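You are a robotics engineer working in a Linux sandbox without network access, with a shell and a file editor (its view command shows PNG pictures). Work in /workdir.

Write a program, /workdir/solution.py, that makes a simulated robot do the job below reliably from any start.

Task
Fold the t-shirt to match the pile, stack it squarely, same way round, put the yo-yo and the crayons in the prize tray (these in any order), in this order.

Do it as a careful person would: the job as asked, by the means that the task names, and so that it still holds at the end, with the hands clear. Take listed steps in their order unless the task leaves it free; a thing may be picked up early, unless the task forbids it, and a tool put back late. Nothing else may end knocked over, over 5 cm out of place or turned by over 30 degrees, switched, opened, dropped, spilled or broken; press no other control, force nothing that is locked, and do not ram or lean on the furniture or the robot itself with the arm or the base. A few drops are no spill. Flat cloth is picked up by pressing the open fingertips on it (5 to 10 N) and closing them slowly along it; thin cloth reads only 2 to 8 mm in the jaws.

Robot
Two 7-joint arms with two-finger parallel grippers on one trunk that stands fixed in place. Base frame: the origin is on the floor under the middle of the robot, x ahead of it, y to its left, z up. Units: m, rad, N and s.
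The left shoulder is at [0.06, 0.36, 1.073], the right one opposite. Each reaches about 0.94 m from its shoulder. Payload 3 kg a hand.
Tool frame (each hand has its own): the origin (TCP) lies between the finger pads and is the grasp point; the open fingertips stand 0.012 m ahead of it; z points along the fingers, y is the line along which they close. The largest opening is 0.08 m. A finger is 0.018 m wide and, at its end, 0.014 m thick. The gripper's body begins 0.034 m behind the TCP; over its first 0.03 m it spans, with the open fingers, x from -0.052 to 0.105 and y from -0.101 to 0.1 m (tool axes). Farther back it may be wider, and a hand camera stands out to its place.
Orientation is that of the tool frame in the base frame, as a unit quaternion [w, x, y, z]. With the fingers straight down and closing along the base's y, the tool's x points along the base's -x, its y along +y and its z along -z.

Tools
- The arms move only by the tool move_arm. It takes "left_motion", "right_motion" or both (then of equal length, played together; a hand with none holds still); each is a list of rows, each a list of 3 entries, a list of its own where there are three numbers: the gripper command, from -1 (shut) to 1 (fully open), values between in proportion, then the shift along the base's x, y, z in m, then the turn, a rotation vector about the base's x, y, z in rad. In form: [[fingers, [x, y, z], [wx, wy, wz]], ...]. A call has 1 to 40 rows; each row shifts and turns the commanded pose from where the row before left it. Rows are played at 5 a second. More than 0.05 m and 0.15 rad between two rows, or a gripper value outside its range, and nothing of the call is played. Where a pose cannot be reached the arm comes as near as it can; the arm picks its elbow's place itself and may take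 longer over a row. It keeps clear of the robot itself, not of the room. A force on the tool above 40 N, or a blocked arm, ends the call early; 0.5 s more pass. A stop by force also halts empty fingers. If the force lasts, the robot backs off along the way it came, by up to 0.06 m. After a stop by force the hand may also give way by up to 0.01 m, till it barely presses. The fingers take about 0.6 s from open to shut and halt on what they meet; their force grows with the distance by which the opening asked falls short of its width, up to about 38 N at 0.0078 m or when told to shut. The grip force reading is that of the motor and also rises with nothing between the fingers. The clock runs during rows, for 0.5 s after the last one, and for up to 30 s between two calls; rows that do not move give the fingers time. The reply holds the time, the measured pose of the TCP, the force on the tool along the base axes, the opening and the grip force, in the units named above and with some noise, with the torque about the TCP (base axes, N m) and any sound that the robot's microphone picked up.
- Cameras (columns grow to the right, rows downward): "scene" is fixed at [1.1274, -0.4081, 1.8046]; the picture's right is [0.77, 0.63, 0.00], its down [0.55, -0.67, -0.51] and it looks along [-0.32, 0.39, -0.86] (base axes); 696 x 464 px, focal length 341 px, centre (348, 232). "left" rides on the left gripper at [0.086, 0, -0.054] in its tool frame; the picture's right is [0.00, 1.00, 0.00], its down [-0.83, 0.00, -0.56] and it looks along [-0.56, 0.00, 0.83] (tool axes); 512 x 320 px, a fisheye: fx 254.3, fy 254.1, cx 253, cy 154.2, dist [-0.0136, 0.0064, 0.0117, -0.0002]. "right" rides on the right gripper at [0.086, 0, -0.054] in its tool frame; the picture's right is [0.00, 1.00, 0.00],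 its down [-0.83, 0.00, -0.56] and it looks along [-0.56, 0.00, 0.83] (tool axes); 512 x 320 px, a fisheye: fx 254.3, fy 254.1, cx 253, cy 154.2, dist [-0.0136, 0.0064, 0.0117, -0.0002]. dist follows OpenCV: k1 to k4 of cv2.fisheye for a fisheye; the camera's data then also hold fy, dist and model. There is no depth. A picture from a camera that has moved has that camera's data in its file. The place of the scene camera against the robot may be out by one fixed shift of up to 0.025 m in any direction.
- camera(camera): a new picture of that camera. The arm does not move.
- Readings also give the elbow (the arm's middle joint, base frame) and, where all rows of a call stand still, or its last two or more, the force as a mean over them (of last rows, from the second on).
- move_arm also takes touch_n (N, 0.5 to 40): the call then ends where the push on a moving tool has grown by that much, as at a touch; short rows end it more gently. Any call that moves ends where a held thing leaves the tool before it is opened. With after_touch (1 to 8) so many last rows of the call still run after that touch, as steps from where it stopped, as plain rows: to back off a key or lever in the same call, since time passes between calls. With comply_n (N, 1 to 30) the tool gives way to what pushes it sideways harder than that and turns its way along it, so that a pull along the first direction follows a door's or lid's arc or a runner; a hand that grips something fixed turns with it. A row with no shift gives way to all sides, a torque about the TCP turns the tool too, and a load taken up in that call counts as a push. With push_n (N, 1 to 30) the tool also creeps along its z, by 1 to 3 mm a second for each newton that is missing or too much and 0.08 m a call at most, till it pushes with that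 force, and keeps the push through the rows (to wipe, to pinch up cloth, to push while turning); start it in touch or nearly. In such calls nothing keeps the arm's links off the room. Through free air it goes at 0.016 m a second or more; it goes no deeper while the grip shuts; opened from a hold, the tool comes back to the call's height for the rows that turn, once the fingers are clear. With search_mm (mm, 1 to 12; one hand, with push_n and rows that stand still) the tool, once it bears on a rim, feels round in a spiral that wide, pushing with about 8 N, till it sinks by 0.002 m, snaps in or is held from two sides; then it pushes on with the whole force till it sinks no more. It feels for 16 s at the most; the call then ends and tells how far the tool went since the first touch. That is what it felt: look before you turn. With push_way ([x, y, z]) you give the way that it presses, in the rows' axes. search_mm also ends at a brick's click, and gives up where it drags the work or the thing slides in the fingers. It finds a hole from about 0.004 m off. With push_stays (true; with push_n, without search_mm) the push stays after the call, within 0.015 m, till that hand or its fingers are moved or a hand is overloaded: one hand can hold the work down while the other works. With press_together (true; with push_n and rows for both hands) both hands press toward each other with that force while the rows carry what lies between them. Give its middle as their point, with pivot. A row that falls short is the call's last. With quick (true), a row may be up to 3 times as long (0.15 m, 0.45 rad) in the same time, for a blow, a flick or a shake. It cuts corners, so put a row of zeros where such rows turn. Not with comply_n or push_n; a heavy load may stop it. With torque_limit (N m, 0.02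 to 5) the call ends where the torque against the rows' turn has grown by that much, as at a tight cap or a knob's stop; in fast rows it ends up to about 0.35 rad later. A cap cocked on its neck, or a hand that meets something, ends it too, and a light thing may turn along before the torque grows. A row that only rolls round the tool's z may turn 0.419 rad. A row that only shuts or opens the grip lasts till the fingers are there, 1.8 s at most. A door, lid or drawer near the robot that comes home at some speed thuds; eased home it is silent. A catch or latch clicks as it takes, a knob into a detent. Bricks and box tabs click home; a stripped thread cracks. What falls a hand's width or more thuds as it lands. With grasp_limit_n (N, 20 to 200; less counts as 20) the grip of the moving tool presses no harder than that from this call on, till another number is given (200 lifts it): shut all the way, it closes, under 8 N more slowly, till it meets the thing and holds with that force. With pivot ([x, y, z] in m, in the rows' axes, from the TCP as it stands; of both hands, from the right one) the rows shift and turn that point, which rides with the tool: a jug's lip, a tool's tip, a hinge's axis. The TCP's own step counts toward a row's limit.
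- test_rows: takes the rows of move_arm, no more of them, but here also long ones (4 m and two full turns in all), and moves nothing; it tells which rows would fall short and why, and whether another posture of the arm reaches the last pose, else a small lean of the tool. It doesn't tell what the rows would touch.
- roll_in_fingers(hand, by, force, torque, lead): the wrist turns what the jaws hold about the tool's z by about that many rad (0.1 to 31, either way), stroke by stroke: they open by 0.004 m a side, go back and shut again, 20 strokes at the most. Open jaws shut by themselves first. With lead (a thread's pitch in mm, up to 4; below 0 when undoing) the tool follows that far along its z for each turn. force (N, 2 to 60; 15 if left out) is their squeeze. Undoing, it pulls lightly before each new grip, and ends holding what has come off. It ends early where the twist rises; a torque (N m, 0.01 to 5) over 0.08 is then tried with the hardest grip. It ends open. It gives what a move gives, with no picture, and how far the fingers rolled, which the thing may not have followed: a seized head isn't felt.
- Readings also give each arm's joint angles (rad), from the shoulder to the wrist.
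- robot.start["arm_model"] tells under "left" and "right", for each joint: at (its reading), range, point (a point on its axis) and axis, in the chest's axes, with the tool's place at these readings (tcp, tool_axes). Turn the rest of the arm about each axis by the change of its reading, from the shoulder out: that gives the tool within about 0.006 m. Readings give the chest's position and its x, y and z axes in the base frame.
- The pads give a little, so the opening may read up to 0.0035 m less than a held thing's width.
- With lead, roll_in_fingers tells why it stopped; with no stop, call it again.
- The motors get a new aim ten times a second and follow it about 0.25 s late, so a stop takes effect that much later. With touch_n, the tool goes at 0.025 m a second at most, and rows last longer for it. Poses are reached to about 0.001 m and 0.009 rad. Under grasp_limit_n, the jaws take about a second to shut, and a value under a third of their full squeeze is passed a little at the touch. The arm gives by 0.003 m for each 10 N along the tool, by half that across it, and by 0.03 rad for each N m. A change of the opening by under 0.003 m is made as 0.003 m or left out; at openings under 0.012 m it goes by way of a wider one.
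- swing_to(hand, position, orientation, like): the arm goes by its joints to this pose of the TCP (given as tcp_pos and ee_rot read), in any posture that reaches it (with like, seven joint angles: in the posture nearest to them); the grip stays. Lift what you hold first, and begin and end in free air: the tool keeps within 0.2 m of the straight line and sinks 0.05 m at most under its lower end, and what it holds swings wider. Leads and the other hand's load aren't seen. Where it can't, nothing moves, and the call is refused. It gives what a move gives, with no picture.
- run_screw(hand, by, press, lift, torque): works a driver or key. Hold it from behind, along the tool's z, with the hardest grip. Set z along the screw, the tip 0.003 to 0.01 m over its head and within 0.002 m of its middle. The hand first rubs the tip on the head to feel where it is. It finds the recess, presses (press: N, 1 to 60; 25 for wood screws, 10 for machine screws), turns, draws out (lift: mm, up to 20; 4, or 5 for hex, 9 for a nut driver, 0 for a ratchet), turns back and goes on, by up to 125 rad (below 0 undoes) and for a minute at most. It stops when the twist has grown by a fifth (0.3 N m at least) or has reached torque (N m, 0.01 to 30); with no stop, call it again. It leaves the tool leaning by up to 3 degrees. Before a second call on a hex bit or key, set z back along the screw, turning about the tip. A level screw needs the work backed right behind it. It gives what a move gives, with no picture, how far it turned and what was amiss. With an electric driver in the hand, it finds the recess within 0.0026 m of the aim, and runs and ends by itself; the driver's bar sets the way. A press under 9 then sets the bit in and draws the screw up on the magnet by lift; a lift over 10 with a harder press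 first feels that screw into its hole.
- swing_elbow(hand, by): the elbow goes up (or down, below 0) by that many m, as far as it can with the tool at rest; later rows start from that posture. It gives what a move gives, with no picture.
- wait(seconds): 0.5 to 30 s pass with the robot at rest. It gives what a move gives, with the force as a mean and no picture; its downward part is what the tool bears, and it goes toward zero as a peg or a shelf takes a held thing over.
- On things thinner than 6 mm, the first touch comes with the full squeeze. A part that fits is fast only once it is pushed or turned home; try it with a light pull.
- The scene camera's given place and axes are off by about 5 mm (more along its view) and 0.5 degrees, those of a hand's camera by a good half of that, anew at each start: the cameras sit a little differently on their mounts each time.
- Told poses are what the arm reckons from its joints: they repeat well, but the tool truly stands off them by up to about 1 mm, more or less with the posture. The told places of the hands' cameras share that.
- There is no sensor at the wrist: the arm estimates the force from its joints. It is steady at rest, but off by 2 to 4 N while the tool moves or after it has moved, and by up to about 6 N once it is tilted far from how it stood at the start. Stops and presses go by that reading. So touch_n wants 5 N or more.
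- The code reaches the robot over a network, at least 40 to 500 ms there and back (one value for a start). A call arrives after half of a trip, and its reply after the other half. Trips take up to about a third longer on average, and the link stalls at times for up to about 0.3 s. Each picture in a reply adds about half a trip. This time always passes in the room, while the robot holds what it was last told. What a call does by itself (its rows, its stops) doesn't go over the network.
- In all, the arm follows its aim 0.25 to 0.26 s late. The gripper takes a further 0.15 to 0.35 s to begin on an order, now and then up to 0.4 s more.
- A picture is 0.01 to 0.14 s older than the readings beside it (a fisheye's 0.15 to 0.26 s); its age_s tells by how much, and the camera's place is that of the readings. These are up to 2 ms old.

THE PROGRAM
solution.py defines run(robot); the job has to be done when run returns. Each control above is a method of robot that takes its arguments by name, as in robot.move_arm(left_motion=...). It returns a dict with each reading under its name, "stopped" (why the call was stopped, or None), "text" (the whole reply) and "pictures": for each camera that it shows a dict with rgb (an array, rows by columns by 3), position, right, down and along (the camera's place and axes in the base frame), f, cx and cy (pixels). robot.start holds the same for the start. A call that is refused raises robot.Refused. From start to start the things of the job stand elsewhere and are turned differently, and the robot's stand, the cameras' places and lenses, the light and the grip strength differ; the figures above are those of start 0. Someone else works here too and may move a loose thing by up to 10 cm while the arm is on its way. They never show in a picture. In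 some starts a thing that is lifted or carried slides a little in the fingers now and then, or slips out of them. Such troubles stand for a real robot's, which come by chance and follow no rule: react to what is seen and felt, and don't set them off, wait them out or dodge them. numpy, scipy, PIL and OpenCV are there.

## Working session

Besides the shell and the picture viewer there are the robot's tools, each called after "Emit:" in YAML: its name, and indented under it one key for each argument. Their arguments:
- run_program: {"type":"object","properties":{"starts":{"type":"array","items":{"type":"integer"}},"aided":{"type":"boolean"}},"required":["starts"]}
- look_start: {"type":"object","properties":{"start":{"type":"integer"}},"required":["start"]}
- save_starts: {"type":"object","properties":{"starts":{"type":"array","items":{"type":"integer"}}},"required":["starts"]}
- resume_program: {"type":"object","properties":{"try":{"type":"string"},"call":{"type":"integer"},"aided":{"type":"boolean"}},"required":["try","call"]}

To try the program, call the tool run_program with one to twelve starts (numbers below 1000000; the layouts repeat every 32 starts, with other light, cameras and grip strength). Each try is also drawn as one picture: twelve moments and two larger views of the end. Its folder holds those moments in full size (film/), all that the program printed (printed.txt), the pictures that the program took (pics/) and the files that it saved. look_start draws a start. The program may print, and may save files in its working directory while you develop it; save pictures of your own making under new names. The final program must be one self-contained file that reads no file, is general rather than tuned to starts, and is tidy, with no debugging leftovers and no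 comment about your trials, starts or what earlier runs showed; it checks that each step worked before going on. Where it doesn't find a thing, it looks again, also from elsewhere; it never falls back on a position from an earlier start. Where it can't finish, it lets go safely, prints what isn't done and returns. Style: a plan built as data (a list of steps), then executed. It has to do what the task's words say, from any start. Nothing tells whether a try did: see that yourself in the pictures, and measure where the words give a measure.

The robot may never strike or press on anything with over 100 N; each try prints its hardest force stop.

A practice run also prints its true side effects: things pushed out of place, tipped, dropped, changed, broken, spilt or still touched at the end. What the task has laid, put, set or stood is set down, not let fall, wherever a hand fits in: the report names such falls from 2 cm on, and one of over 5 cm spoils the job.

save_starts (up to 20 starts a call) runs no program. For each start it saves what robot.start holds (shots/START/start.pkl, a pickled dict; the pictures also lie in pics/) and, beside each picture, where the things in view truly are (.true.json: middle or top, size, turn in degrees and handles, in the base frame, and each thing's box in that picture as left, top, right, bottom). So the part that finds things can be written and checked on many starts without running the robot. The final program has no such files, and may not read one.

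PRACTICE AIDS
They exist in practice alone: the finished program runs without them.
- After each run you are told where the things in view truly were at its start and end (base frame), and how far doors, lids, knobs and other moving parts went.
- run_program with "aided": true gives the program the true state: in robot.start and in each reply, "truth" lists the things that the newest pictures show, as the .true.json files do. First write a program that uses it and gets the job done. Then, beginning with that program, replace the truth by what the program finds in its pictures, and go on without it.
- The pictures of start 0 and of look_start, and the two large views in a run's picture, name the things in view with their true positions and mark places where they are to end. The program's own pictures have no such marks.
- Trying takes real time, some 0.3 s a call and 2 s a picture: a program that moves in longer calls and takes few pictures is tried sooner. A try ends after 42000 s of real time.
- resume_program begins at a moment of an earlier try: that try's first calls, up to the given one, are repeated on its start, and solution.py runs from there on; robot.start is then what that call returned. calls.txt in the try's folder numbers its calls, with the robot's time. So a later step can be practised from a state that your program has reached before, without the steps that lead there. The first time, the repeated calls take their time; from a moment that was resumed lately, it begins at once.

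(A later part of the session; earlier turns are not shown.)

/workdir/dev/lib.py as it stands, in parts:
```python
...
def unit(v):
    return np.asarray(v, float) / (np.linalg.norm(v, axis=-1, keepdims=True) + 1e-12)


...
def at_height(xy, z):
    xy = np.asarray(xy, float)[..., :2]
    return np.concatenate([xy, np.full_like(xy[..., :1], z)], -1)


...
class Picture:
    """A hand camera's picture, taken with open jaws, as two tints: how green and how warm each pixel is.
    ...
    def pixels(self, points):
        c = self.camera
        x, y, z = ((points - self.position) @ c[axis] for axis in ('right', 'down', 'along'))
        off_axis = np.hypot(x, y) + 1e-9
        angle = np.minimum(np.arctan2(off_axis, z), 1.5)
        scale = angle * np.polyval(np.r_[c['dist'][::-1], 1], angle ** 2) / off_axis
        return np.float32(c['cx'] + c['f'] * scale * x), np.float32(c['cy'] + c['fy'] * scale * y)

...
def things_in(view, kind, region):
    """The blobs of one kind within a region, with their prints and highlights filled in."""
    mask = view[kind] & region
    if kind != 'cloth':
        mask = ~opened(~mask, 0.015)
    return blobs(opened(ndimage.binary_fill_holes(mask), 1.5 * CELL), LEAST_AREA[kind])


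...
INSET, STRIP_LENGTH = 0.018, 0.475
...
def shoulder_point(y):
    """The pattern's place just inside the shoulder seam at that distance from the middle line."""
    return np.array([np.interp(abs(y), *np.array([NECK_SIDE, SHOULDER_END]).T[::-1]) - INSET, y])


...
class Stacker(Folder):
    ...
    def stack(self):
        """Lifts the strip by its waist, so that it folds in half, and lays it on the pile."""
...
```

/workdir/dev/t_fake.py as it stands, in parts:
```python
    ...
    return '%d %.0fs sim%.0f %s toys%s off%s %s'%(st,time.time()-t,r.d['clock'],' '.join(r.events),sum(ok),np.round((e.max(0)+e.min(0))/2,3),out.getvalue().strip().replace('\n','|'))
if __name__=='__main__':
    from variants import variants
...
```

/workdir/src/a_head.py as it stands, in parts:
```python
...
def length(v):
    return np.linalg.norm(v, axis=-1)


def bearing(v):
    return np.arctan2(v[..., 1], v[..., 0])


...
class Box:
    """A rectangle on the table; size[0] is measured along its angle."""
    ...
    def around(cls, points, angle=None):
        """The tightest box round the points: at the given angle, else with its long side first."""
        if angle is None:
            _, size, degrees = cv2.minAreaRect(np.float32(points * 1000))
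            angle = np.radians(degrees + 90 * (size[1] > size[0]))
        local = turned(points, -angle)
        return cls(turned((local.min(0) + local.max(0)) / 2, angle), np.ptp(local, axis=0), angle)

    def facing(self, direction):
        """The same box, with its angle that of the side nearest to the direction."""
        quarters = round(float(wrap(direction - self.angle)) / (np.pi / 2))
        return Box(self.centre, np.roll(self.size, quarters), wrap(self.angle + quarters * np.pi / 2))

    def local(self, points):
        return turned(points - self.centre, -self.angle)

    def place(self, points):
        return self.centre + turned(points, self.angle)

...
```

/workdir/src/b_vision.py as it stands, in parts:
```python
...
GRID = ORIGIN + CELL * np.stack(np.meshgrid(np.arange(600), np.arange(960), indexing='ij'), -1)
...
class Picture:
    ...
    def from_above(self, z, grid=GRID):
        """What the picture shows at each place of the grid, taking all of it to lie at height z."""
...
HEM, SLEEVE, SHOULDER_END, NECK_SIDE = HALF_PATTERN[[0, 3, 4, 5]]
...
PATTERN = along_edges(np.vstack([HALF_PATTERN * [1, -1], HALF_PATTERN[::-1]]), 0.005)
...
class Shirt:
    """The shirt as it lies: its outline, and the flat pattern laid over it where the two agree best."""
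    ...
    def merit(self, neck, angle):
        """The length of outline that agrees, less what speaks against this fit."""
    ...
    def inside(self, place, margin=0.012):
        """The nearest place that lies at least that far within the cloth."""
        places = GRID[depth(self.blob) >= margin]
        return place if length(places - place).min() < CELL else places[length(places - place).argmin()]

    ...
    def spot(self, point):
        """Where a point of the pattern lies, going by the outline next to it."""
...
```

Emit:
run_program:
  starts: [245,246,247,248,249,250,251,252,253,254,255,256]

```text
start 245: the program ran to its end; ended at 462 s after 177 calls; force stops 0; side effects: none; picture: runs/043_start245/film.png
truly, at the start (base frame, m): orange t-shirt middle [0.581, 0.139, 0.775], its own corners (two of the hem, then the upper outer ends) [[0.605, 0.084, 0.754], [0.558, 0.11, 0.75], [0.615, 0.149, 0.749], [0.435, 0.135, 0.755]], the middle of its top edge [0.542, 0.178, 0.75], 21% lying open; yo-yo middle [0.749, 0.012, 0.764], turned -65.0 degrees; tray top [0.892, -0.49, 0.752], turned -106.0 degrees; crayons middle [0.83, 0.144, 0.758], turned -95.0 degrees; pizza box leaflet middle [0.982, 0.082, 0.881], turned -94.0 degrees; folded orange t-shirt middle [0.547, -0.512, 0.779], turned -78.0 degrees
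truly, at the end (base frame, m): orange t-shirt middle [0.551, -0.52, 0.803], its own corners (two of the hem, then the upper outer ends) [[0.665, -0.381, 0.781], [0.675, -0.527, 0.799], [0.599, -0.58, 0.802], [0.588, -0.509, 0.798]], the middle of its top edge [0.655, -0.49, 0.807], 30% lying open; yo-yo middle [0.872, -0.524, 0.768], turned -93.0 degrees; tray top [0.89, -0.493, 0.752], turned -105.0 degrees; crayons middle [0.893, -0.456, 0.762], turned -15.0 degrees
All done.

start 246: the program ran to its end; ended at 562 s after 218 calls; force stops 0; side effects: none; picture: runs/043_start246/film.png
truly, at the start (base frame, m): orange t-shirt middle [0.448, 0.119, 0.765], its own corners (two of the hem, then the upper outer ends) [[0.488, 0.074, 0.744], [0.435, 0.084, 0.74], [0.477, 0.139, 0.74], [0.31, 0.07, 0.746]], the middle of its top edge [0.399, 0.144, 0.74], 20% lying open; yo-yo middle [0.605, 0.04, 0.755], turned -77.0 degrees; tray top [0.66, -0.607, 0.743], turned -82.0 degrees; crayons middle [0.678, 0.258, 0.749], turned 108.0 degrees; pizza box leaflet middle [0.844, 0.112, 0.871], turned -91.0 degrees; folded orange t-shirt middle [0.415, -0.536, 0.77], turned -89.0 degrees
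truly, at the end (base frame, m): orange t-shirt middle [0.417, -0.536, 0.795], its own corners (two of the hem, then the upper outer ends) [[0.546, -0.49, 0.789], [0.515, -0.575, 0.799], [0.456, -0.532, 0.785], [0.469, -0.487, 0.79]], the middle of its top edge [0.532, -0.545, 0.787], 27% lying open; yo-yo middle [0.656, -0.571, 0.759], turned -83.0 degrees; tray top [0.66, -0.607, 0.743], turned -82.0 degrees; crayons middle [0.666, -0.64, 0.753], turned 169.0 degrees
Trouble: a move ended early (stopped in row 8 (left hand): the held thing left the tool; the commanded pose is now the measured one)
Trouble: a move ended early (stopped in row 9 (left hand): the held thing left the tool; the commanded pose is now the measured one)
Trouble: the crayons is not between the fingers
All done.

start 247: the program ran to its end; ended at 486 s after 185 calls; force stops 0; side effects: none; picture: runs/043_start247/film.png
truly, at the start (base frame, m): orange t-shirt middle [0.647, 0.638, 0.764], its own corners (two of the hem, then the upper outer ends) [[0.681, 0.588, 0.743], [0.63, 0.605, 0.74], [0.678, 0.654, 0.739], [0.504, 0.606, 0.745]], the middle of its top edge [0.601, 0.669, 0.74], 20% lying open; yo-yo middle [0.873, 0.525, 0.754], turned -123.0 degrees; tray top [0.852, 0.031, 0.742], turned -92.0 degrees; crayons middle [0.829, 0.738, 0.748], turned -12.0 degrees; folded orange t-shirt middle [0.63, -0.076, 0.769], turned -86.0 degrees; folded orange t-shirt middle [0.631, -0.082, 0.748], turned -88.0 degrees; prize tray middle [0.852, 0.031, 0.753], turned -92.0 degrees
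truly, at the end (base frame, m): orange t-shirt middle [0.634, -0.08, 0.792], its own corners (two of the hem, then the upper outer ends) [[0.754, -0.016, 0.786], [0.738, -0.097, 0.796], [0.672, -0.08, 0.791], [0.69, -0.065, 0.791]], the middle of its top edge [0.744, -0.089, 0.788], 28% lying open; yo-yo middle [0.85, 0.072, 0.758], turned -58.0 degrees; tray top [0.851, 0.029, 0.742], turned -92.0 degrees; crayons middle [0.85, -0.006, 0.752], turned 4.0 degrees
Trouble: the yo-yo is not between the fingers
All done.

start 248: the program ran to its end; ended at 488 s after 179 calls; force stops 0; side effects: none; picture: runs/043_start248/film.png
truly, at the start (base frame, m): orange t-shirt middle [0.435, 0.237, 0.758], its own corners (two of the hem, then the upper outer ends) [[0.461, 0.183, 0.737], [0.413, 0.207, 0.733], [0.468, 0.248, 0.732], [0.289, 0.229, 0.738]], the middle of its top edge [0.395, 0.276, 0.733], 20% lying open; yo-yo middle [0.634, 0.146, 0.747], turned -92.0 degrees; tray top [0.759, -0.458, 0.735], turned -100.0 degrees; crayons middle [0.572, 0.358, 0.741], turned -52.0 degrees; folded orange t-shirt middle [0.478, -0.444, 0.762], turned -90.0 degrees; folded orange t-shirt middle [0.476, -0.455, 0.742], turned -93.0 degrees; pizza box leaflet middle [0.83, 0.209, 0.864], turned -87.0 degrees
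truly, at the end (base frame, m): orange t-shirt middle [0.557, 0.055, 0.742], its own corners (two of the hem, then the upper outer ends) [[0.507, 0.314, 0.733], [0.489, 0.265, 0.733], [0.616, -0.069, 0.735], [0.555, -0.063, 0.732]], the middle of its top edge [0.6, -0.156, 0.734], 47% lying open; yo-yo middle [0.7, -0.616, 0.747], turned -92.0 degrees; tray top [0.759, -0.458, 0.735], turned -100.0 degrees; crayons middle [0.639, 0.401, 0.741], turned -22.0 degrees
Trouble: the sides are not folded evenly
Trouble: the sides are not folded evenly
Trouble: the sides are not folded evenly
Trouble: the sides are not folded evenly
Not done: see that they are even; slide the pile to where both hands reach it; fold the shirt in half onto the pile; see that it lies neatly; bring the tray within reach; put the crayons in the tray; put the yo-yo in the tray; see that both toys lie in the tray

start 249: the program ran to its end; ended at 551 s after 198 calls; force stops 0; side effects: none; picture: runs/043_start249/film.png
truly, at the start (base frame, m): orange t-shirt middle [0.476, 0.149, 0.759], its own corners (two of the hem, then the upper outer ends) [[0.5, 0.095, 0.739], [0.453, 0.12, 0.735], [0.509, 0.16, 0.734], [0.33, 0.144, 0.74]], the middle of its top edge [0.436, 0.188, 0.735], 20% lying open; yo-yo middle [0.717, 0.103, 0.749], turned -106.0 degrees; tray top [0.806, -0.494, 0.737], turned -89.0 degrees; crayons middle [0.694, 0.315, 0.743], turned -134.0 degrees; folded orange t-shirt middle [0.518, -0.459, 0.764], turned -96.0 degrees; folded orange t-shirt middle [0.515, -0.474, 0.743], turned -99.0 degrees; prize tray middle [0.806, -0.494, 0.748], turned -89.0 degrees; pizza box leaflet middle [0.89, 0.153, 0.866], turned -88.0 degrees
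truly, at the end (base frame, m): orange t-shirt middle [0.511, -0.464, 0.787], its own corners (two of the hem, then the upper outer ends) [[0.617, -0.383, 0.782], [0.637, -0.518, 0.781], [0.56, -0.453, 0.779], [0.569, -0.418, 0.783]], the middle of its top edge [0.622, -0.487, 0.78], 29% lying open; yo-yo middle [0.805, -0.526, 0.753], turned -36.0 degrees; tray top [0.806, -0.495, 0.737], turned -89.0 degrees; crayons middle [0.811, -0.46, 0.747], turned 155.0 degrees
Trouble: a move ended early (stopped in row 11 (right hand): the held thing left the tool; the commanded pose is now the measured one)
All done.

start 250: the program ran to its end; ended at 496 s after 169 calls; force stops 0; side effects: none; picture: runs/043_start250/film.png
truly, at the start (base frame, m): orange t-shirt middle [0.43, 0.127, 0.771], its own corners (two of the hem, then the upper outer ends) [[0.464, 0.078, 0.75], [0.412, 0.095, 0.746], [0.461, 0.143, 0.745], [0.287, 0.098, 0.751]], the middle of its top edge [0.385, 0.159, 0.746], 20% lying open; yo-yo middle [0.66, 0.025, 0.76], turned 4.0 degrees; tray top [0.68, -0.553, 0.748], turned -130.0 degrees; crayons middle [0.582, 0.247, 0.754], turned 4.0 degrees; pizza box leaflet middle [0.82, 0.054, 0.877], turned -93.0 degrees; prize tray middle [0.68, -0.553, 0.759], turned -130.0 degrees; folded orange t-shirt middle [0.373, -0.536, 0.775], turned -87.0 degrees; folded orange t-shirt middle [0.376, -0.54, 0.755], turned -90.0 degrees
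truly, at the end (base frame, m): orange t-shirt middle [0.376, -0.541, 0.8], its own corners (two of the hem, then the upper outer ends) [[0.496, -0.491, 0.795], [0.496, -0.573, 0.805], [0.387, -0.602, 0.801], [0.427, -0.488, 0.797]], the middle of its top edge [0.492, -0.55, 0.813], 26% lying open; yo-yo middle [0.699, -0.536, 0.764], turned -25.0 degrees; tray top [0.68, -0.554, 0.748], turned -130.0 degrees; crayons middle [0.655, -0.584, 0.758], turned -15.0 degrees
Trouble: a move ended early (stopped in row 7 (right hand): the held thing left the tool; the commanded pose is now the measured one)
All done.

start 251: the program ran to its end; ended at 532 s after 190 calls; force stops 0; side effects: none; picture: runs/043_start251/film.png
truly, at the start (base frame, m): orange t-shirt middle [0.456, 0.18, 0.766], its own corners (two of the hem, then the upper outer ends) [[0.489, 0.13, 0.745], [0.438, 0.148, 0.741], [0.487, 0.196, 0.741], [0.313, 0.152, 0.747]], the middle of its top edge [0.411, 0.213, 0.741], 20% lying open; yo-yo middle [0.688, 0.122, 0.755], turned 6.0 degrees; tray top [0.827, -0.552, 0.743], turned -63.0 degrees; crayons middle [0.696, 0.278, 0.749], turned -76.0 degrees; pizza box leaflet middle [0.851, 0.179, 0.872], turned -83.0 degrees; folded orange t-shirt middle [0.539, -0.458, 0.771], turned -83.0 degrees; folded orange t-shirt middle [0.537, -0.467, 0.75], turned -86.0 degrees
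truly, at the end (base frame, m): orange t-shirt middle [0.537, -0.463, 0.794], its own corners (two of the hem, then the upper outer ends) [[0.659, -0.376, 0.786], [0.666, -0.486, 0.791], [0.562, -0.434, 0.786], [0.567, -0.398, 0.791]], the middle of its top edge [0.648, -0.452, 0.797], 28% lying open; yo-yo middle [0.842, -0.589, 0.759], turned 113.0 degrees; tray top [0.827, -0.552, 0.743], turned -63.0 degrees; crayons middle [0.817, -0.524, 0.753], turned -132.0 degrees
All done.

start 252: the program ran to its end; ended at 414 s after 149 calls; force stops 0; side effects: none; picture: runs/043_start252/film.png
truly, at the start (base frame, m): orange t-shirt middle [0.524, 0.35, 0.758], its own corners (two of the hem, then the upper outer ends) [[0.545, 0.294, 0.738], [0.499, 0.322, 0.734], [0.558, 0.358, 0.733], [0.378, 0.354, 0.739]], the middle of its top edge [0.487, 0.391, 0.734], 21% lying open; yo-yo middle [0.623, 0.207, 0.748], turned -94.0 degrees; tray top [0.679, -0.324, 0.736], turned -113.0 degrees; crayons middle [0.665, 0.442, 0.742], turned -55.0 degrees; prize tray middle [0.679, -0.324, 0.747], turned -113.0 degrees; pizza box leaflet middle [0.851, 0.256, 0.865], turned -92.0 degrees
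truly, at the end (base frame, m): orange t-shirt middle [0.402, -0.386, 0.789], its own corners (two of the hem, then the upper outer ends) [[0.511, -0.34, 0.778], [0.521, -0.434, 0.784], [0.416, -0.452, 0.784], [0.45, -0.35, 0.795]], the middle of its top edge [0.524, -0.402, 0.777], 25% lying open; yo-yo middle [0.691, -0.283, 0.752], turned -95.0 degrees; tray top [0.679, -0.324, 0.736], turned -113.0 degrees; crayons middle [0.67, -0.355, 0.746], turned -46.0 degrees
All done.

start 253: the program ran to its end; ended at 520 s after 192 calls; force stops 0; side effects: none; picture: runs/043_start253/film.png
truly, at the start (base frame, m): orange t-shirt middle [0.465, 0.383, 0.761], its own corners (two of the hem, then the upper outer ends) [[0.491, 0.33, 0.74], [0.443, 0.354, 0.736], [0.498, 0.395, 0.736], [0.32, 0.375, 0.742]], the middle of its top edge [0.425, 0.422, 0.736], 20% lying open; yo-yo middle [0.629, 0.241, 0.751], turned -80.0 degrees; tray top [0.762, -0.379, 0.739], turned -105.0 degrees; crayons middle [0.635, 0.458, 0.745], turned -110.0 degrees; folded orange t-shirt middle [0.441, -0.337, 0.766], turned -106.0 degrees; folded orange t-shirt middle [0.437, -0.345, 0.745], turned -109.0 degrees; pizza box leaflet middle [0.834, 0.307, 0.867], turned -89.0 degrees
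truly, at the end (base frame, m): orange t-shirt middle [0.426, -0.33, 0.79], its own corners (two of the hem, then the upper outer ends) [[0.575, -0.302, 0.783], [0.53, -0.42, 0.779], [0.441, -0.354, 0.784], [0.47, -0.331, 0.784]], the middle of its top edge [0.538, -0.379, 0.787], 28% lying open; yo-yo middle [0.752, -0.419, 0.755], turned -74.0 degrees; tray top [0.762, -0.379, 0.739], turned -105.0 degrees; crayons middle [0.772, -0.343, 0.749], turned -171.0 degrees
Trouble: the sides are not folded evenly
All done.

start 254: the program ran to its end; ended at 598 s after 203 calls; force stops 0; side effects: none; picture: runs/043_start254/film.png
truly, at the start (base frame, m): orange t-shirt middle [0.459, 0.268, 0.763], its own corners (two of the hem, then the upper outer ends) [[0.477, 0.211, 0.742], [0.433, 0.242, 0.738], [0.493, 0.275, 0.737], [0.313, 0.28, 0.743]], the middle of its top edge [0.424, 0.312, 0.738], 21% lying open; yo-yo middle [0.606, 0.137, 0.752], turned 4.0 degrees; tray top [0.678, -0.474, 0.74], turned -112.0 degrees; crayons middle [0.625, 0.374, 0.746], turned -97.0 degrees; pizza box leaflet middle [0.836, 0.195, 0.869], turned -93.0 degrees; folded orange t-shirt middle [0.395, -0.459, 0.767], turned -97.0 degrees; prize tray middle [0.678, -0.474, 0.751], turned -112.0 degrees
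truly, at the end (base frame, m): orange t-shirt middle [0.4, -0.457, 0.795], its own corners (two of the hem, then the upper outer ends) [[0.512, -0.425, 0.781], [0.496, -0.511, 0.799], [0.439, -0.523, 0.795], [0.438, -0.489, 0.802]], the middle of its top edge [0.529, -0.463, 0.793], 26% lying open; yo-yo middle [0.665, -0.505, 0.756], turned 2.0 degrees; tray top [0.678, -0.474, 0.74], turned -112.0 degrees; crayons middle [0.689, -0.438, 0.75], turned -42.0 degrees
Trouble: a move ended early (stopped in row 9 (right hand): the held thing left the tool; the commanded pose is now the measured one)
Trouble: the pile is not as it should be
Trouble: the pile is not as it should be
Trouble: a move ended early (stopped in row 5 (left hand): the held thing left the tool; the commanded pose is now the measured one)
All done.

start 255: the program ran to its end; ended at 470 s after 175 calls; force stops 0; side effects: none; picture: runs/043_start255/film.png
truly, at the start (base frame, m): orange t-shirt middle [0.532, 0.27, 0.771], its own corners (two of the hem, then the upper outer ends) [[0.578, 0.232, 0.751], [0.524, 0.234, 0.747], [0.558, 0.294, 0.746], [0.403, 0.202, 0.752]], the middle of its top edge [0.48, 0.288, 0.747], 20% lying open; yo-yo middle [0.711, 0.196, 0.761], turned -60.0 degrees; tray top [0.902, -0.356, 0.749], turned -101.0 degrees; crayons middle [0.724, 0.302, 0.755], turned 111.0 degrees
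truly, at the end (base frame, m): orange t-shirt middle [0.581, -0.458, 0.801], its own corners (two of the hem, then the upper outer ends) [[0.679, -0.384, 0.798], [0.716, -0.498, 0.794], [0.619, -0.466, 0.792], [0.627, -0.378, 0.796]], the middle of its top edge [0.697, -0.439, 0.802], 27% lying open; yo-yo middle [0.884, -0.398, 0.765], turned -157.0 degrees; tray top [0.898, -0.357, 0.749], turned -102.0 degrees; crayons middle [0.901, -0.327, 0.759], turned 11.0 degrees
All done.

start 256: the program ran to its end; ended at 1880 s after 579 calls; force stops 0; side effects: none; picture: runs/043_start256/film.png
truly, at the start (base frame, m): orange t-shirt middle [0.716, 0.252, 0.769], its own corners (two of the hem, then the upper outer ends) [[0.733, 0.195, 0.748], [0.689, 0.227, 0.744], [0.75, 0.258, 0.744], [0.571, 0.268, 0.749]], the middle of its top edge [0.683, 0.297, 0.744], 21% lying open; yo-yo middle [0.946, 0.224, 0.758], turned -23.0 degrees; tray top [0.964, -0.324, 0.746], turned -122.0 degrees; crayons middle [0.945, 0.382, 0.752], turned 99.0 degrees; folded orange t-shirt middle [0.7, -0.387, 0.774], turned -98.0 degrees; folded orange t-shirt middle [0.696, -0.402, 0.753], turned -100.0 degrees; prize tray middle [0.964, -0.324, 0.757], turned -122.0 degrees
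truly, at the end (base frame, m): orange t-shirt middle [0.7, -0.397, 0.797], its own corners (two of the hem, then the upper outer ends) [[0.835, -0.337, 0.797], [0.819, -0.421, 0.799], [0.752, -0.403, 0.803], [0.762, -0.391, 0.795]], the middle of its top edge [0.81, -0.414, 0.807], 29% lying open; yo-yo middle [0.931, -0.274, 0.762], turned 86.0 degrees; tray top [0.94, -0.311, 0.746], turned -128.0 degrees; crayons middle [0.913, -0.34, 0.756], turned 169.0 degrees
Trouble: the fingers did not meet the crayons
Trouble: the yo-yo is not in the tray
Trouble: the yo-yo is not in the tray
Trouble: the yo-yo is not in the tray
Trouble: the yo-yo is not in the tray
Trouble: the yo-yo is not in the tray
Trouble: the yo-yo is not in the tray
All done.
```

```bash
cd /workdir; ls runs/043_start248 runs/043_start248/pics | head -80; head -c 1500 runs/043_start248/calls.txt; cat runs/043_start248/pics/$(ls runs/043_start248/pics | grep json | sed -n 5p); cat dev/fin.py
```

```text
runs/043_start248:
calls.txt
film
film.png
pics
printed.txt
solution.py

runs/043_start248/pics:
000_left.json
000_left.png
000_right.json
000_right.png
000_scene.json
000_scene.png
002_left.json
002_left.png
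003_right.json
003_right.png
006_left.json
006_left.png
008_right.json
008_right.png
022_right.json
022_right.png
025_left.json
025_left.png
029_left.json
029_left.png
039_left.json
039_left.png
043_right.json
043_right.png
054_left.json
054_left.png
065_left.json
065_left.png
079_right.json
079_right.png
093_left.json
093_left.png
105_left.json
105_left.png
116_left.json
116_left.png
129_left.json
129_left.png
141_left.json
141_left.png
143_left.json
143_left.png
154_left.json
154_left.png
156_left.json
156_left.png
169_left.json
169_left.png
180_left.json
180_left.png
191_left.json
191_left.png
204_left.json
204_left.png
215_left.json
215_left.png
217_left.json
217_left.png
1 3.2 s move_arm
2 3.3 s camera
3 3.5 s camera
4 7.3 s move_arm
5 7.4 s camera
6 11.1 s move_arm
7 11.2 s camera
8 16.3 s move_arm
9 22.4 s move_arm
10 23.6 s move_arm
11 24.6 s move_arm
12 29.7 s move_arm
13 37.1 s move_arm
14 38.5 s move_arm
15 39.5 s move_arm
16 41.7 s move_arm
17 41.9 s camera
18 46.4 s move_arm
19 46.6 s camera
20 52.7 s move_arm
21 56.6 s move_arm
22 56.7 s camera
23 59.5 s move_arm
24 63.5 s move_arm
25 67.7 s move_arm
26 68.9 s move_arm
27 70.3 s move_arm
28 73.2 s move_arm
29 73.3 s camera
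30 82.9 s move_arm
31 86.8 s move_arm
32 86.9 s camera
33 89.2 s move_arm
34 98.0 s move_arm
35 102.2 s move_arm
36 103.5 s move_arm
37 104.9 s move_arm
38 108.9 s move_arm
39 109.0 s camera
40 110.2 s test_rows
41 117.3 s move_arm
42 119.2 s move_arm
43 122.5 s move_arm
44 130.1 s move_arm
45 135.5 s move_arm
46 139.3 s move_arm
47 139.4 s camera
48 140.7 s test_rows
49 146.2 s move_arm
50 148.0 s move_arm
51 151.2 s move_arm
52 155.6 s move_arm
53 159.2 s move_arm
54 163.7 s move_arm
55 164.9 s move_arm
56 166.2 s move_arm
57 170.2 s move_arm
58 170.3 s camera
59 172.4 s test_rows
60 177.8 s move_arm
61 179.9 s move_arm
62 183.2 s move_arm
63 188.0 s move_arm
64 191.1 s move_arm
65 195.8 s move_arm
66 197.0 s move_arm
67 198.2 s move_arm
68 202.3 s move_arm
69 202.4 s camera
70 203.2 s test_rows
71 208.9 s move_arm
72 210.9 s move_arm
73 214.6 s move_arm
74 217.7 s move_arm
75 220.7 s move_arm
76 222.2 s move_arm
77 223.4 s move_arm
78 227.6 s move_arm
79 227.8 s{"position": [0.4625, -0.3608, 1.4131], "right": [-0.0027, 1.0, 0.0006], "down": [0.9839, 0.0026, 0.1786], "along": [0.1786, 0.0011, -0.9839], "f": 254.3, "cx": 253.0, "cy": 154.2, "fy": 254.1, "dist": [-0.0136, 0.0064, 0.0117, -0.0002], "model": "fisheye", "age_s": 0.183}"""fin.py batch [starts]: the stacked shirt from above, in the pile's axes (white box = pile)"""
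import sys,glob,re,pickle
sys.path.insert(0,'/workdir/dev')
from lib import *
ims=[]
for d in ([f'/workdir/runs/{sys.argv[1]}_start{s}' for s in sys.argv[2:]] or sorted(glob.glob(f'/workdir/runs/{sys.argv[1]}_start*'))):
    t=open(d+'/log.txt').read()
    for m in re.finditer(r'^final.*out/edge',t,re.M):
        b=t[:m.start()]; n=re.findall(r'p\d\d\d_\w+',b)[-1]; z=float(re.search(r'table z (\S+)',t)[1])
        pile=eval(re.findall(r'^pile (.*)',b,re.M)[-1],{'Box':Box,'array':np.array,'np':np})
        p=Picture(pickle.load(open(f'{d}/{n}.pkl','rb'))); g=np.linspace(.15,-.15,330)
        pts=pile.place(np.stack(np.meshgrid(g,g,indexing='ij'),-1))
        im=cv2.remap(np.ascontiguousarray(p.rgb[...,::-1]),*p.pixels(at_height(pts,z+.06)),cv2.INTER_CUBIC)
        h=np.int32(pile.size[::-1]/2*1100); cv2.rectangle(im,tuple((165-h).tolist()),tuple((165+h).tolist()),(255,255,255),1)
        cv2.putText(im,d.split('start')[1],(2,12),0,.45,(0,255,255)); ims.append(im)
c=min(4,len(ims)); ims+=[0*ims[0]]*(-len(ims)%c); cv2.imwrite('/workdir/tmp/m.png',np.vstack([np.hstack(ims[i:i+c]) for i in range(0,len(ims),c)]))
```

View /workdir/runs/043_start248/film.png

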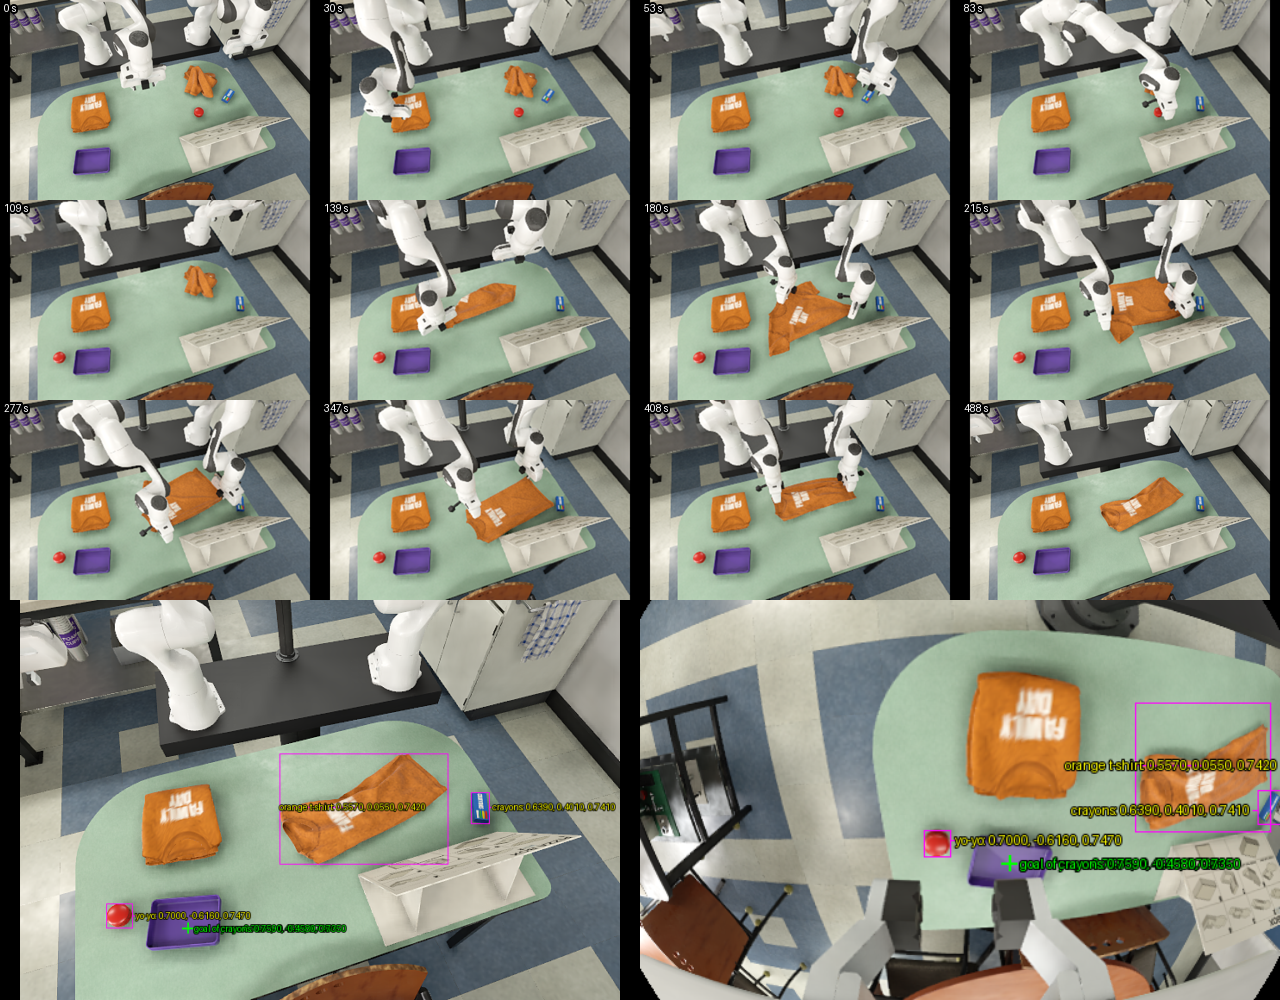

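```bash
cd /workdir && cat > dev/pics.py <<'EOF'
"""pics.py run z [first last] : the run's hand pictures from above -> tmp/m.png"""
import sys,glob,json
sys.path.insert(0,'/workdir/dev')
from lib import *
def load(run):
    out=[];casts={}
    for f in sorted(glob.glob(f'/workdir/runs/{run}/pics/*.json'),key=lambda f:int(f.split('/')[-1].split('_')[0])):
        n=f.split('/')[-1][:-5]; h=n.split('_')[1]
        if n.startswith('000') or h=='scene': continue
        p=Picture(dict(json.load(open(f)),rgb=cv2.imread(f[:-4]+'png')[...,::-1]),casts.get(h)); casts[h]=p.cast; p.name=n; p.n=int(n.split('_')[0]); out.append(p)
    return out
def target(p,z):
    c=p.camera; d=unit(c['along']*np.cos(.226)-c['down']*np.sin(.226)); return (p.position+d*(z-p.position[2])/d[2])[:2]
def top(p,z,c=None,half=(.28,.36),px=500):
    c=target(p,z) if c is None else c
    g=np.stack(np.meshgrid(*[np.linspace(h,-h,int(2*h*px)) for h in half],indexing='ij'),-1)+c
    im=cv2.remap(np.ascontiguousarray(p.rgb[...,::-1]),*p.pixels(at_height(g,z)),cv2.INTER_CUBIC); cv2.putText(im,p.name,(2,12),0,.45,(0,255,255)); return im
def mont(ims,c=4,out='/workdir/tmp/m.png'):
    c=min(c,len(ims)); ims=ims+[0*ims[0]]*(-len(ims)%c); cv2.imwrite(out,np.vstack([np.hstack(ims[i:i+c]) for i in range(0,len(ims),c)]))
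if __name__=='__main__':
    z=float(sys.argv[2]); a,b=map(int,sys.argv[3:5]) if len(sys.argv)>3 else (0,9999)
    mont([top(p,z) for p in load(sys.argv[1]) if a<=p.n<=b])
EOF
python3 dev/pics.py 043_start248 0.735 60 220
```

```text
(no output)
```

View /workdir/tmp/m.png

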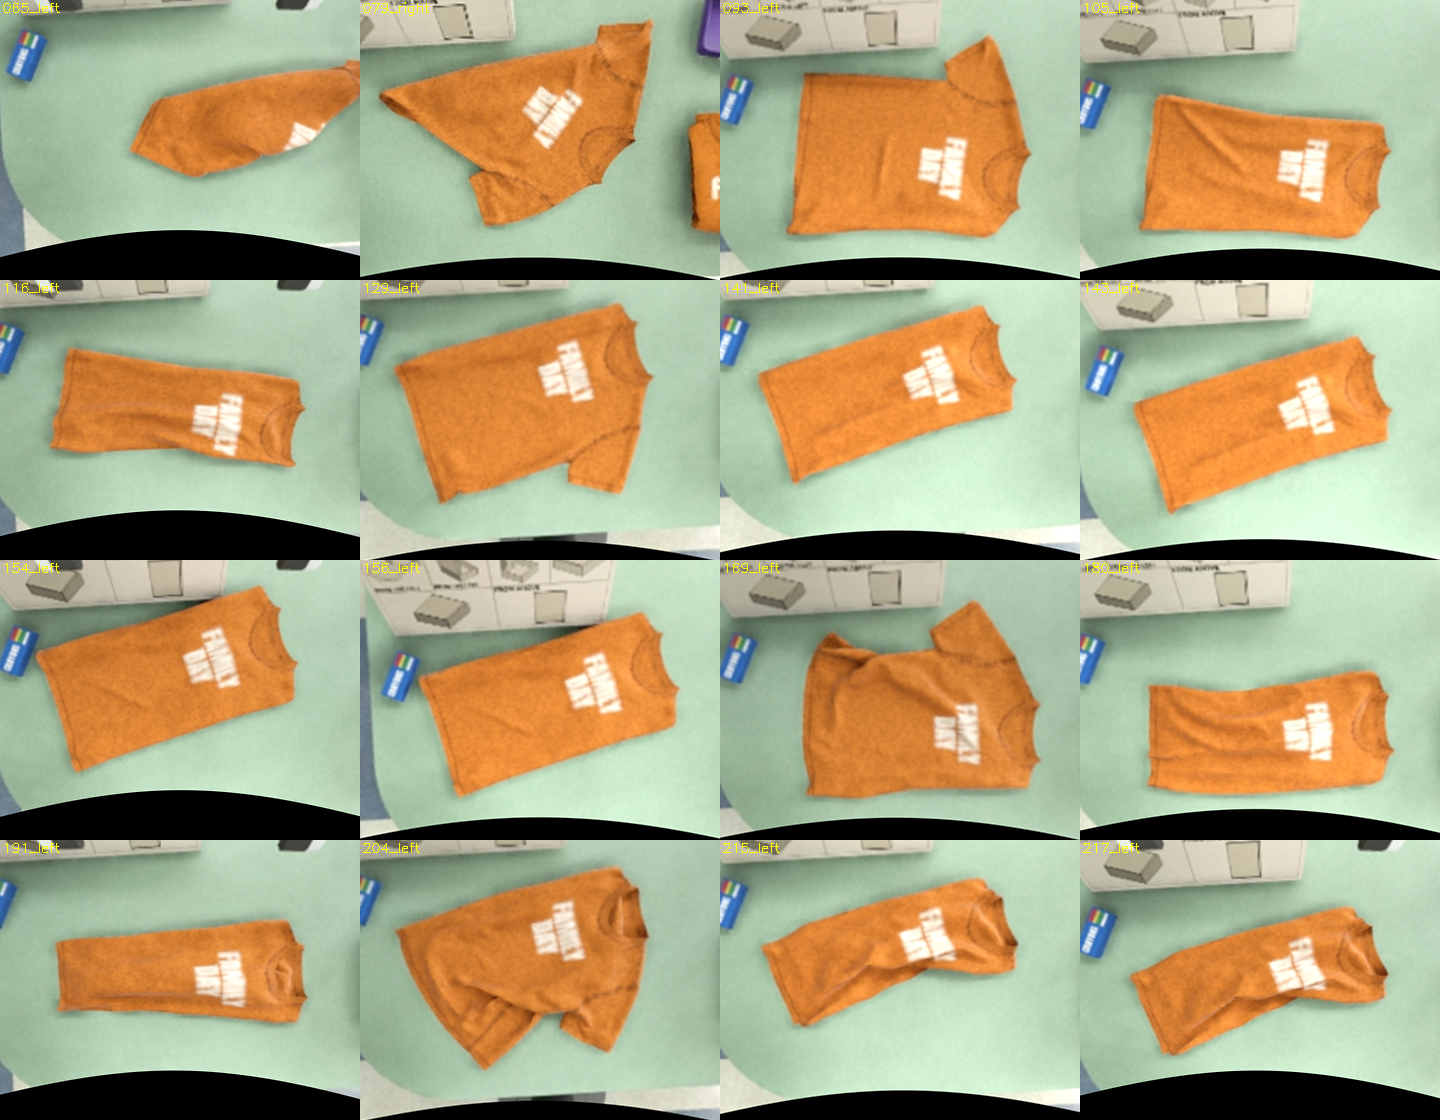

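```bash
cd /workdir && cat > dev/strips.py <<'EOF'
import sys
sys.path.insert(0,'/workdir/dev')
from pics import *
def shirt_of(p,z,expected=None):
    v=p.from_above(z+.004); c=target(p,z); bl=things_in(v,'cloth',length(GRID-c)<.42); b=min(bl,key=lambda b:length(GRID[b].mean(0)-c)); return Shirt(b,v,~v['seen'],expected)
def strip(p,z,hw=.0985):
    s=shirt_of(p,z); box=Box.around(s.outline); box=box.facing(bearing(s.letters.mean(0)-box.centre)); x,y=box.local(s.outline).T
    sides=[(np.abs(x+.01)<.3*box.size[0])&(y*k>0) for k in (1,-1)]; st=Box.around(s.outline,box.angle+np.mean([np.polyfit(x[e],y[e],1)[0] for e in sides])); x,y=st.local(s.outline).T
    e=np.abs(y[np.abs(x+.02)<.18]); pr=st.local(s.letters.mean(0))[1]
    print(p.name,'size',st.size,'print %.3f'%pr,'edges %.3f %.3f'%(e.min()-hw,e.max()-hw),'L',np.array([y[np.abs(x-k)<.01].max()-pr for k in (-.22,-.1,0,.1,.19)]),'R',np.array([pr-y[np.abs(x-k)<.01].min() for k in (-.22,-.1,0,.1,.19)]),'rec',s.recognised)
if __name__=='__main__':
    z=float(sys.argv[2]); N=list(map(int,sys.argv[3:]))
    for p in load(sys.argv[1]):
        if p.n in N: strip(p,z)
EOF
python3 dev/strips.py 043_start248 0.731 105 116 129 141 143 154 156 180 191 217;  sed -n 79,180p runs/043_start248/calls.txt | tr '\n' ';' | sed 's/move_arm/m/g; s/ s / /g'
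```

```text
105_left size [0.481 0.269] print 0.012 edges 0.014 0.036 L [0.12  0.112 0.101 0.103 0.103] R [0.147 0.139 0.13  0.13  0.124] rec True
116_left size [0.493 0.203] print -0.016 edges -0.025 0.003 L [0.118 0.11  0.103 0.104 0.101] R [0.083 0.072 0.06  0.07  0.071] rec False
129_left size [0.504 0.372] print 0.060 edges 0.015 0.087 L [0.068 0.088 0.101 0.114 0.125] R [0.152 0.208 0.187 0.229 0.214] rec True
141_left size [0.487 0.229] print -0.002 edges 0.002 0.016 L [0.115 0.117 0.117 0.112 0.107] R [0.111 0.104 0.1   0.101 0.107] rec False
143_left size [0.486 0.231] print -0.001 edges 0.001 0.017 L [0.115 0.117 0.116 0.111 0.107] R [0.112 0.104 0.1   0.1   0.106] rec False
154_left size [0.49  0.252] print 0.004 edges 0.017 0.027 L [0.12  0.121 0.114 0.12  0.113] R [0.129 0.123 0.122 0.119 0.123] rec False
156_left size [0.488 0.251] print 0.004 edges 0.016 0.027 L [0.12  0.12  0.114 0.12  0.113] R [0.129 0.122 0.121 0.118 0.122] rec False
180_left size [0.488 0.228] print -0.001 edges -0.008 0.016 L [0.115 0.097 0.096 0.105 0.113] R [0.09  0.109 0.114 0.112 0.11 ] rec False
191_left size [0.495 0.201] print -0.014 edges -0.031 0.002 L [0.085 0.09  0.098 0.108 0.114] R [0.054 0.058 0.067 0.077 0.086] rec False
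217_left size [0.488 0.213] print 0.001 edges -0.046 0.008 L [0.092 0.104 0.102 0.093 0.09 ] R [0.084 0.075 0.062 0.074 0.108] rec False
79 227.8 camera;80 228.6 test_rows;81 234.2 m;82 236.1 m;83 239.3 m;84 241.9 m;85 244.1 m;86 245.4 m;87 246.6 m;88 250.8 m;89 250.9 camera;90 254.4 test_rows;91 260.1 m;92 262.1 m;93 264.7 m;94 270.3 m;95 272.4 m;96 277.2 m;97 278.4 m;98 279.8 m;99 284.6 m;100 284.8 camera;101 285.7 test_rows;102 291.5 m;103 293.3 m;104 296.8 m;105 299.8 m;106 302.9 m;107 304.1 m;108 305.3 m;109 309.8 m;110 309.9 camera;111 311.7 m;112 311.8 camera;113 312.4 test_rows;114 318.5 m;115 320.4 m;116 323.1 m;117 325.6 m;118 327.8 m;119 329.0 m;120 330.3 m;121 335.1 m;122 335.2 camera;123 337.6 m;124 337.7 camera;125 341.1 test_rows;126 346.8 m;127 348.8 m;128 352.1 m;129 357.4 m;130 360.3 m;131 365.0 m;132 366.2 m;133 367.4 m;134 371.5 m;135 371.6 camera;136 372.6 test_rows;137 378.2 m;138 380.2 m;139 383.6 m;140 386.6 m;141 389.8 m;142 391.0 m;143 392.2 m;144 396.5 m;145 396.6 camera;146 397.4 test_rows;147 402.6 m;148 404.7 m;149 407.9 m;150 410.5 m;151 412.7 m;152 418.4 m;153 419.6 m;154 423.6 m;155 423.8 camera;156 425.8 test_rows;157 431.3 m;158 433.1 m;159 435.8 m;160 441.1 m;161 443.7 m;162 448.5 m;163 449.8 m;164 451.0 m;165 455.6 m;166 455.8 camera;167 456.7 test_rows;168 462.6 m;169 464.5 m;170 468.2 m;171 471.3 m;172 474.4 m;173 475.6 m;174 476.8 m;175 481.2 m;176 481.4 camera;177 483.4 m;178 483.6 camera;179 487.7 m;
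```

```bash
cd /workdir && python3 dev/pics.py 043_start253 0.735 75 175
```

```text
(no output)
```

View /workdir/tmp/m.png

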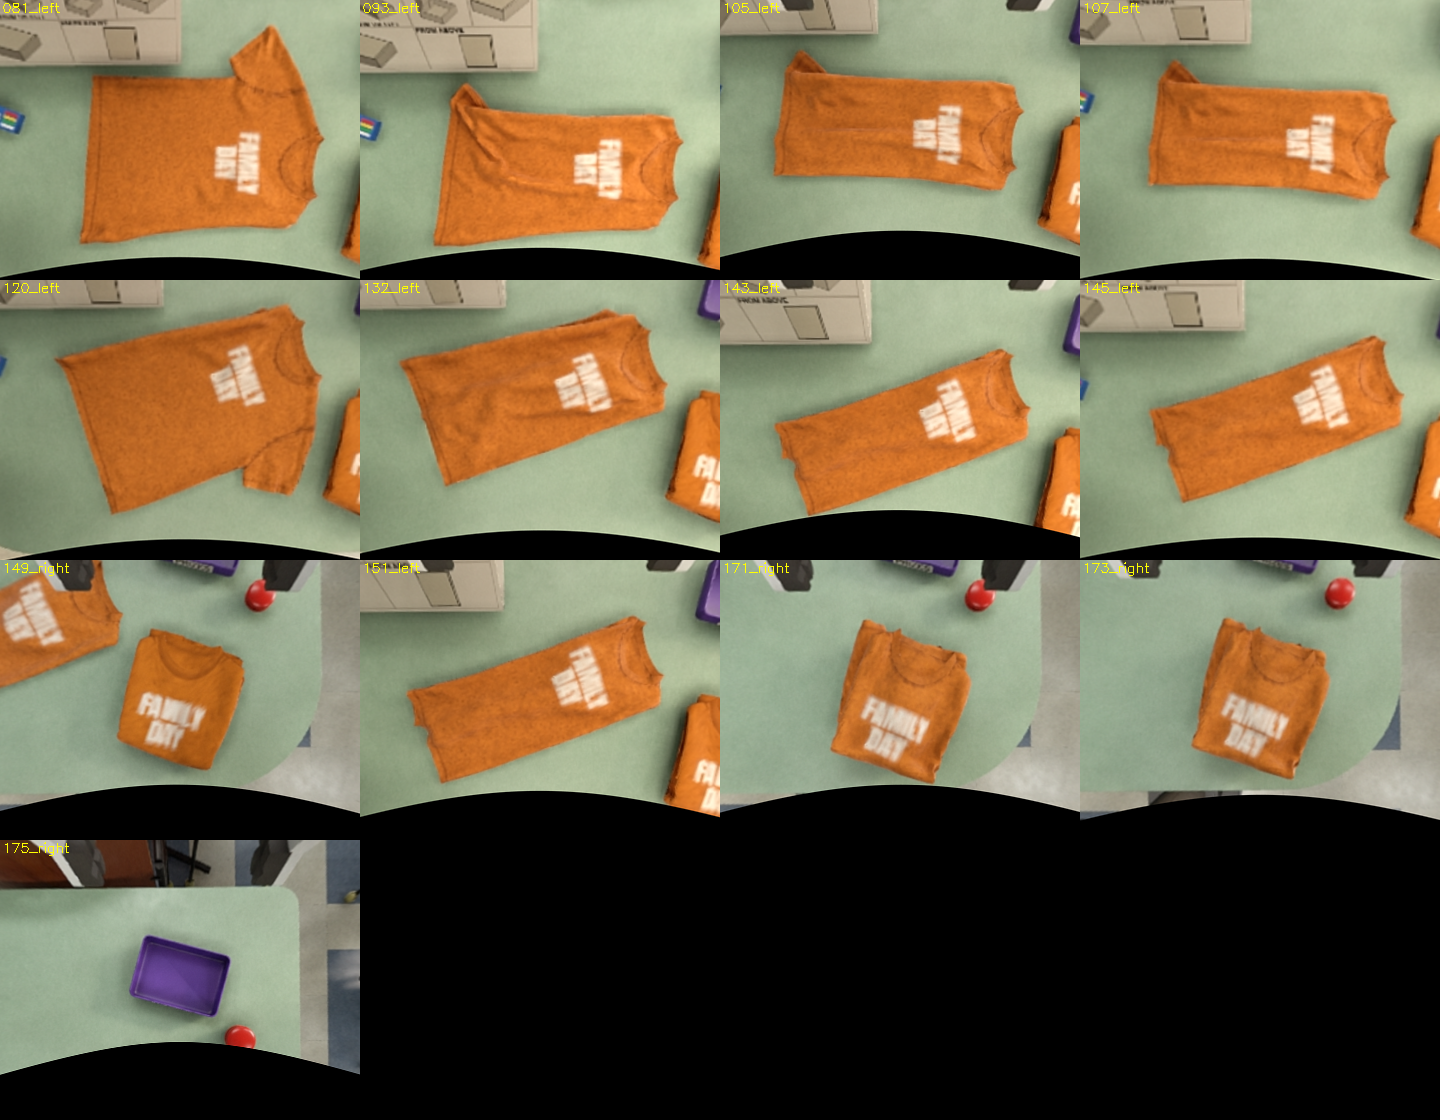

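```bash
cd /workdir && cat > /tmp/a.py <<'EOF'
import sys
sys.path.insert(0,'/workdir/dev')
from strips import *
z=.731; P={p.n:p for p in load('043_start248')}; hw=.0985; ims=[]
c=np.array([.55,.07]); px=lambda q:tuple(np.rint((c+[.22,.32]-q)*750).astype(int)[::-1].tolist())
exp=None
for n,e in ((93,0),(105,1),(116,1),(129,0),(143,1),(156,1)):
    s=shirt_of(P[n],z,exp if e else None); exp=(s.neck,s.angle); print(n,s.neck,s.angle,s.letters.mean(0),s.merit(*exp))
    im=top(P[n],z+.004,c,(.22,.32),750)
    for q in s.place(PATTERN)[::2]: cv2.circle(im,px(q),0,(255,0,0),-1)
    for k in (1,-1):
        for q in (s.inside(s.spot(shoulder_point(k*hw))),s.place([HEM[0]+INSET,k*hw])): cv2.circle(im,px(q),3,(255,255,255),1)
    ims.append(im)
mont(ims,3)
EOF
python3 /tmp/a.py
```

```text
93 [ 0.478 -0.188] -1.695686447533979 [ 0.501 -0.021] 0.8995356071472731
105 [ 0.525 -0.186] -1.6586905055140344 [ 0.507 -0.029] 0.6152913817682233
116 [ 0.539 -0.187] -1.7385711980086165 [ 0.491 -0.032] 0.22957977094934018
129 [ 0.617 -0.145] -1.271883775477649 [ 0.57  -0.003] 1.0187127479545688
143 [ 0.648 -0.132] -1.3210799642790325 [ 0.563 -0.007] 0.35944997046412275
156 [ 0.698 -0.116] -1.2941908088317102 [0.618 0.012] 0.49680347815088244
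```

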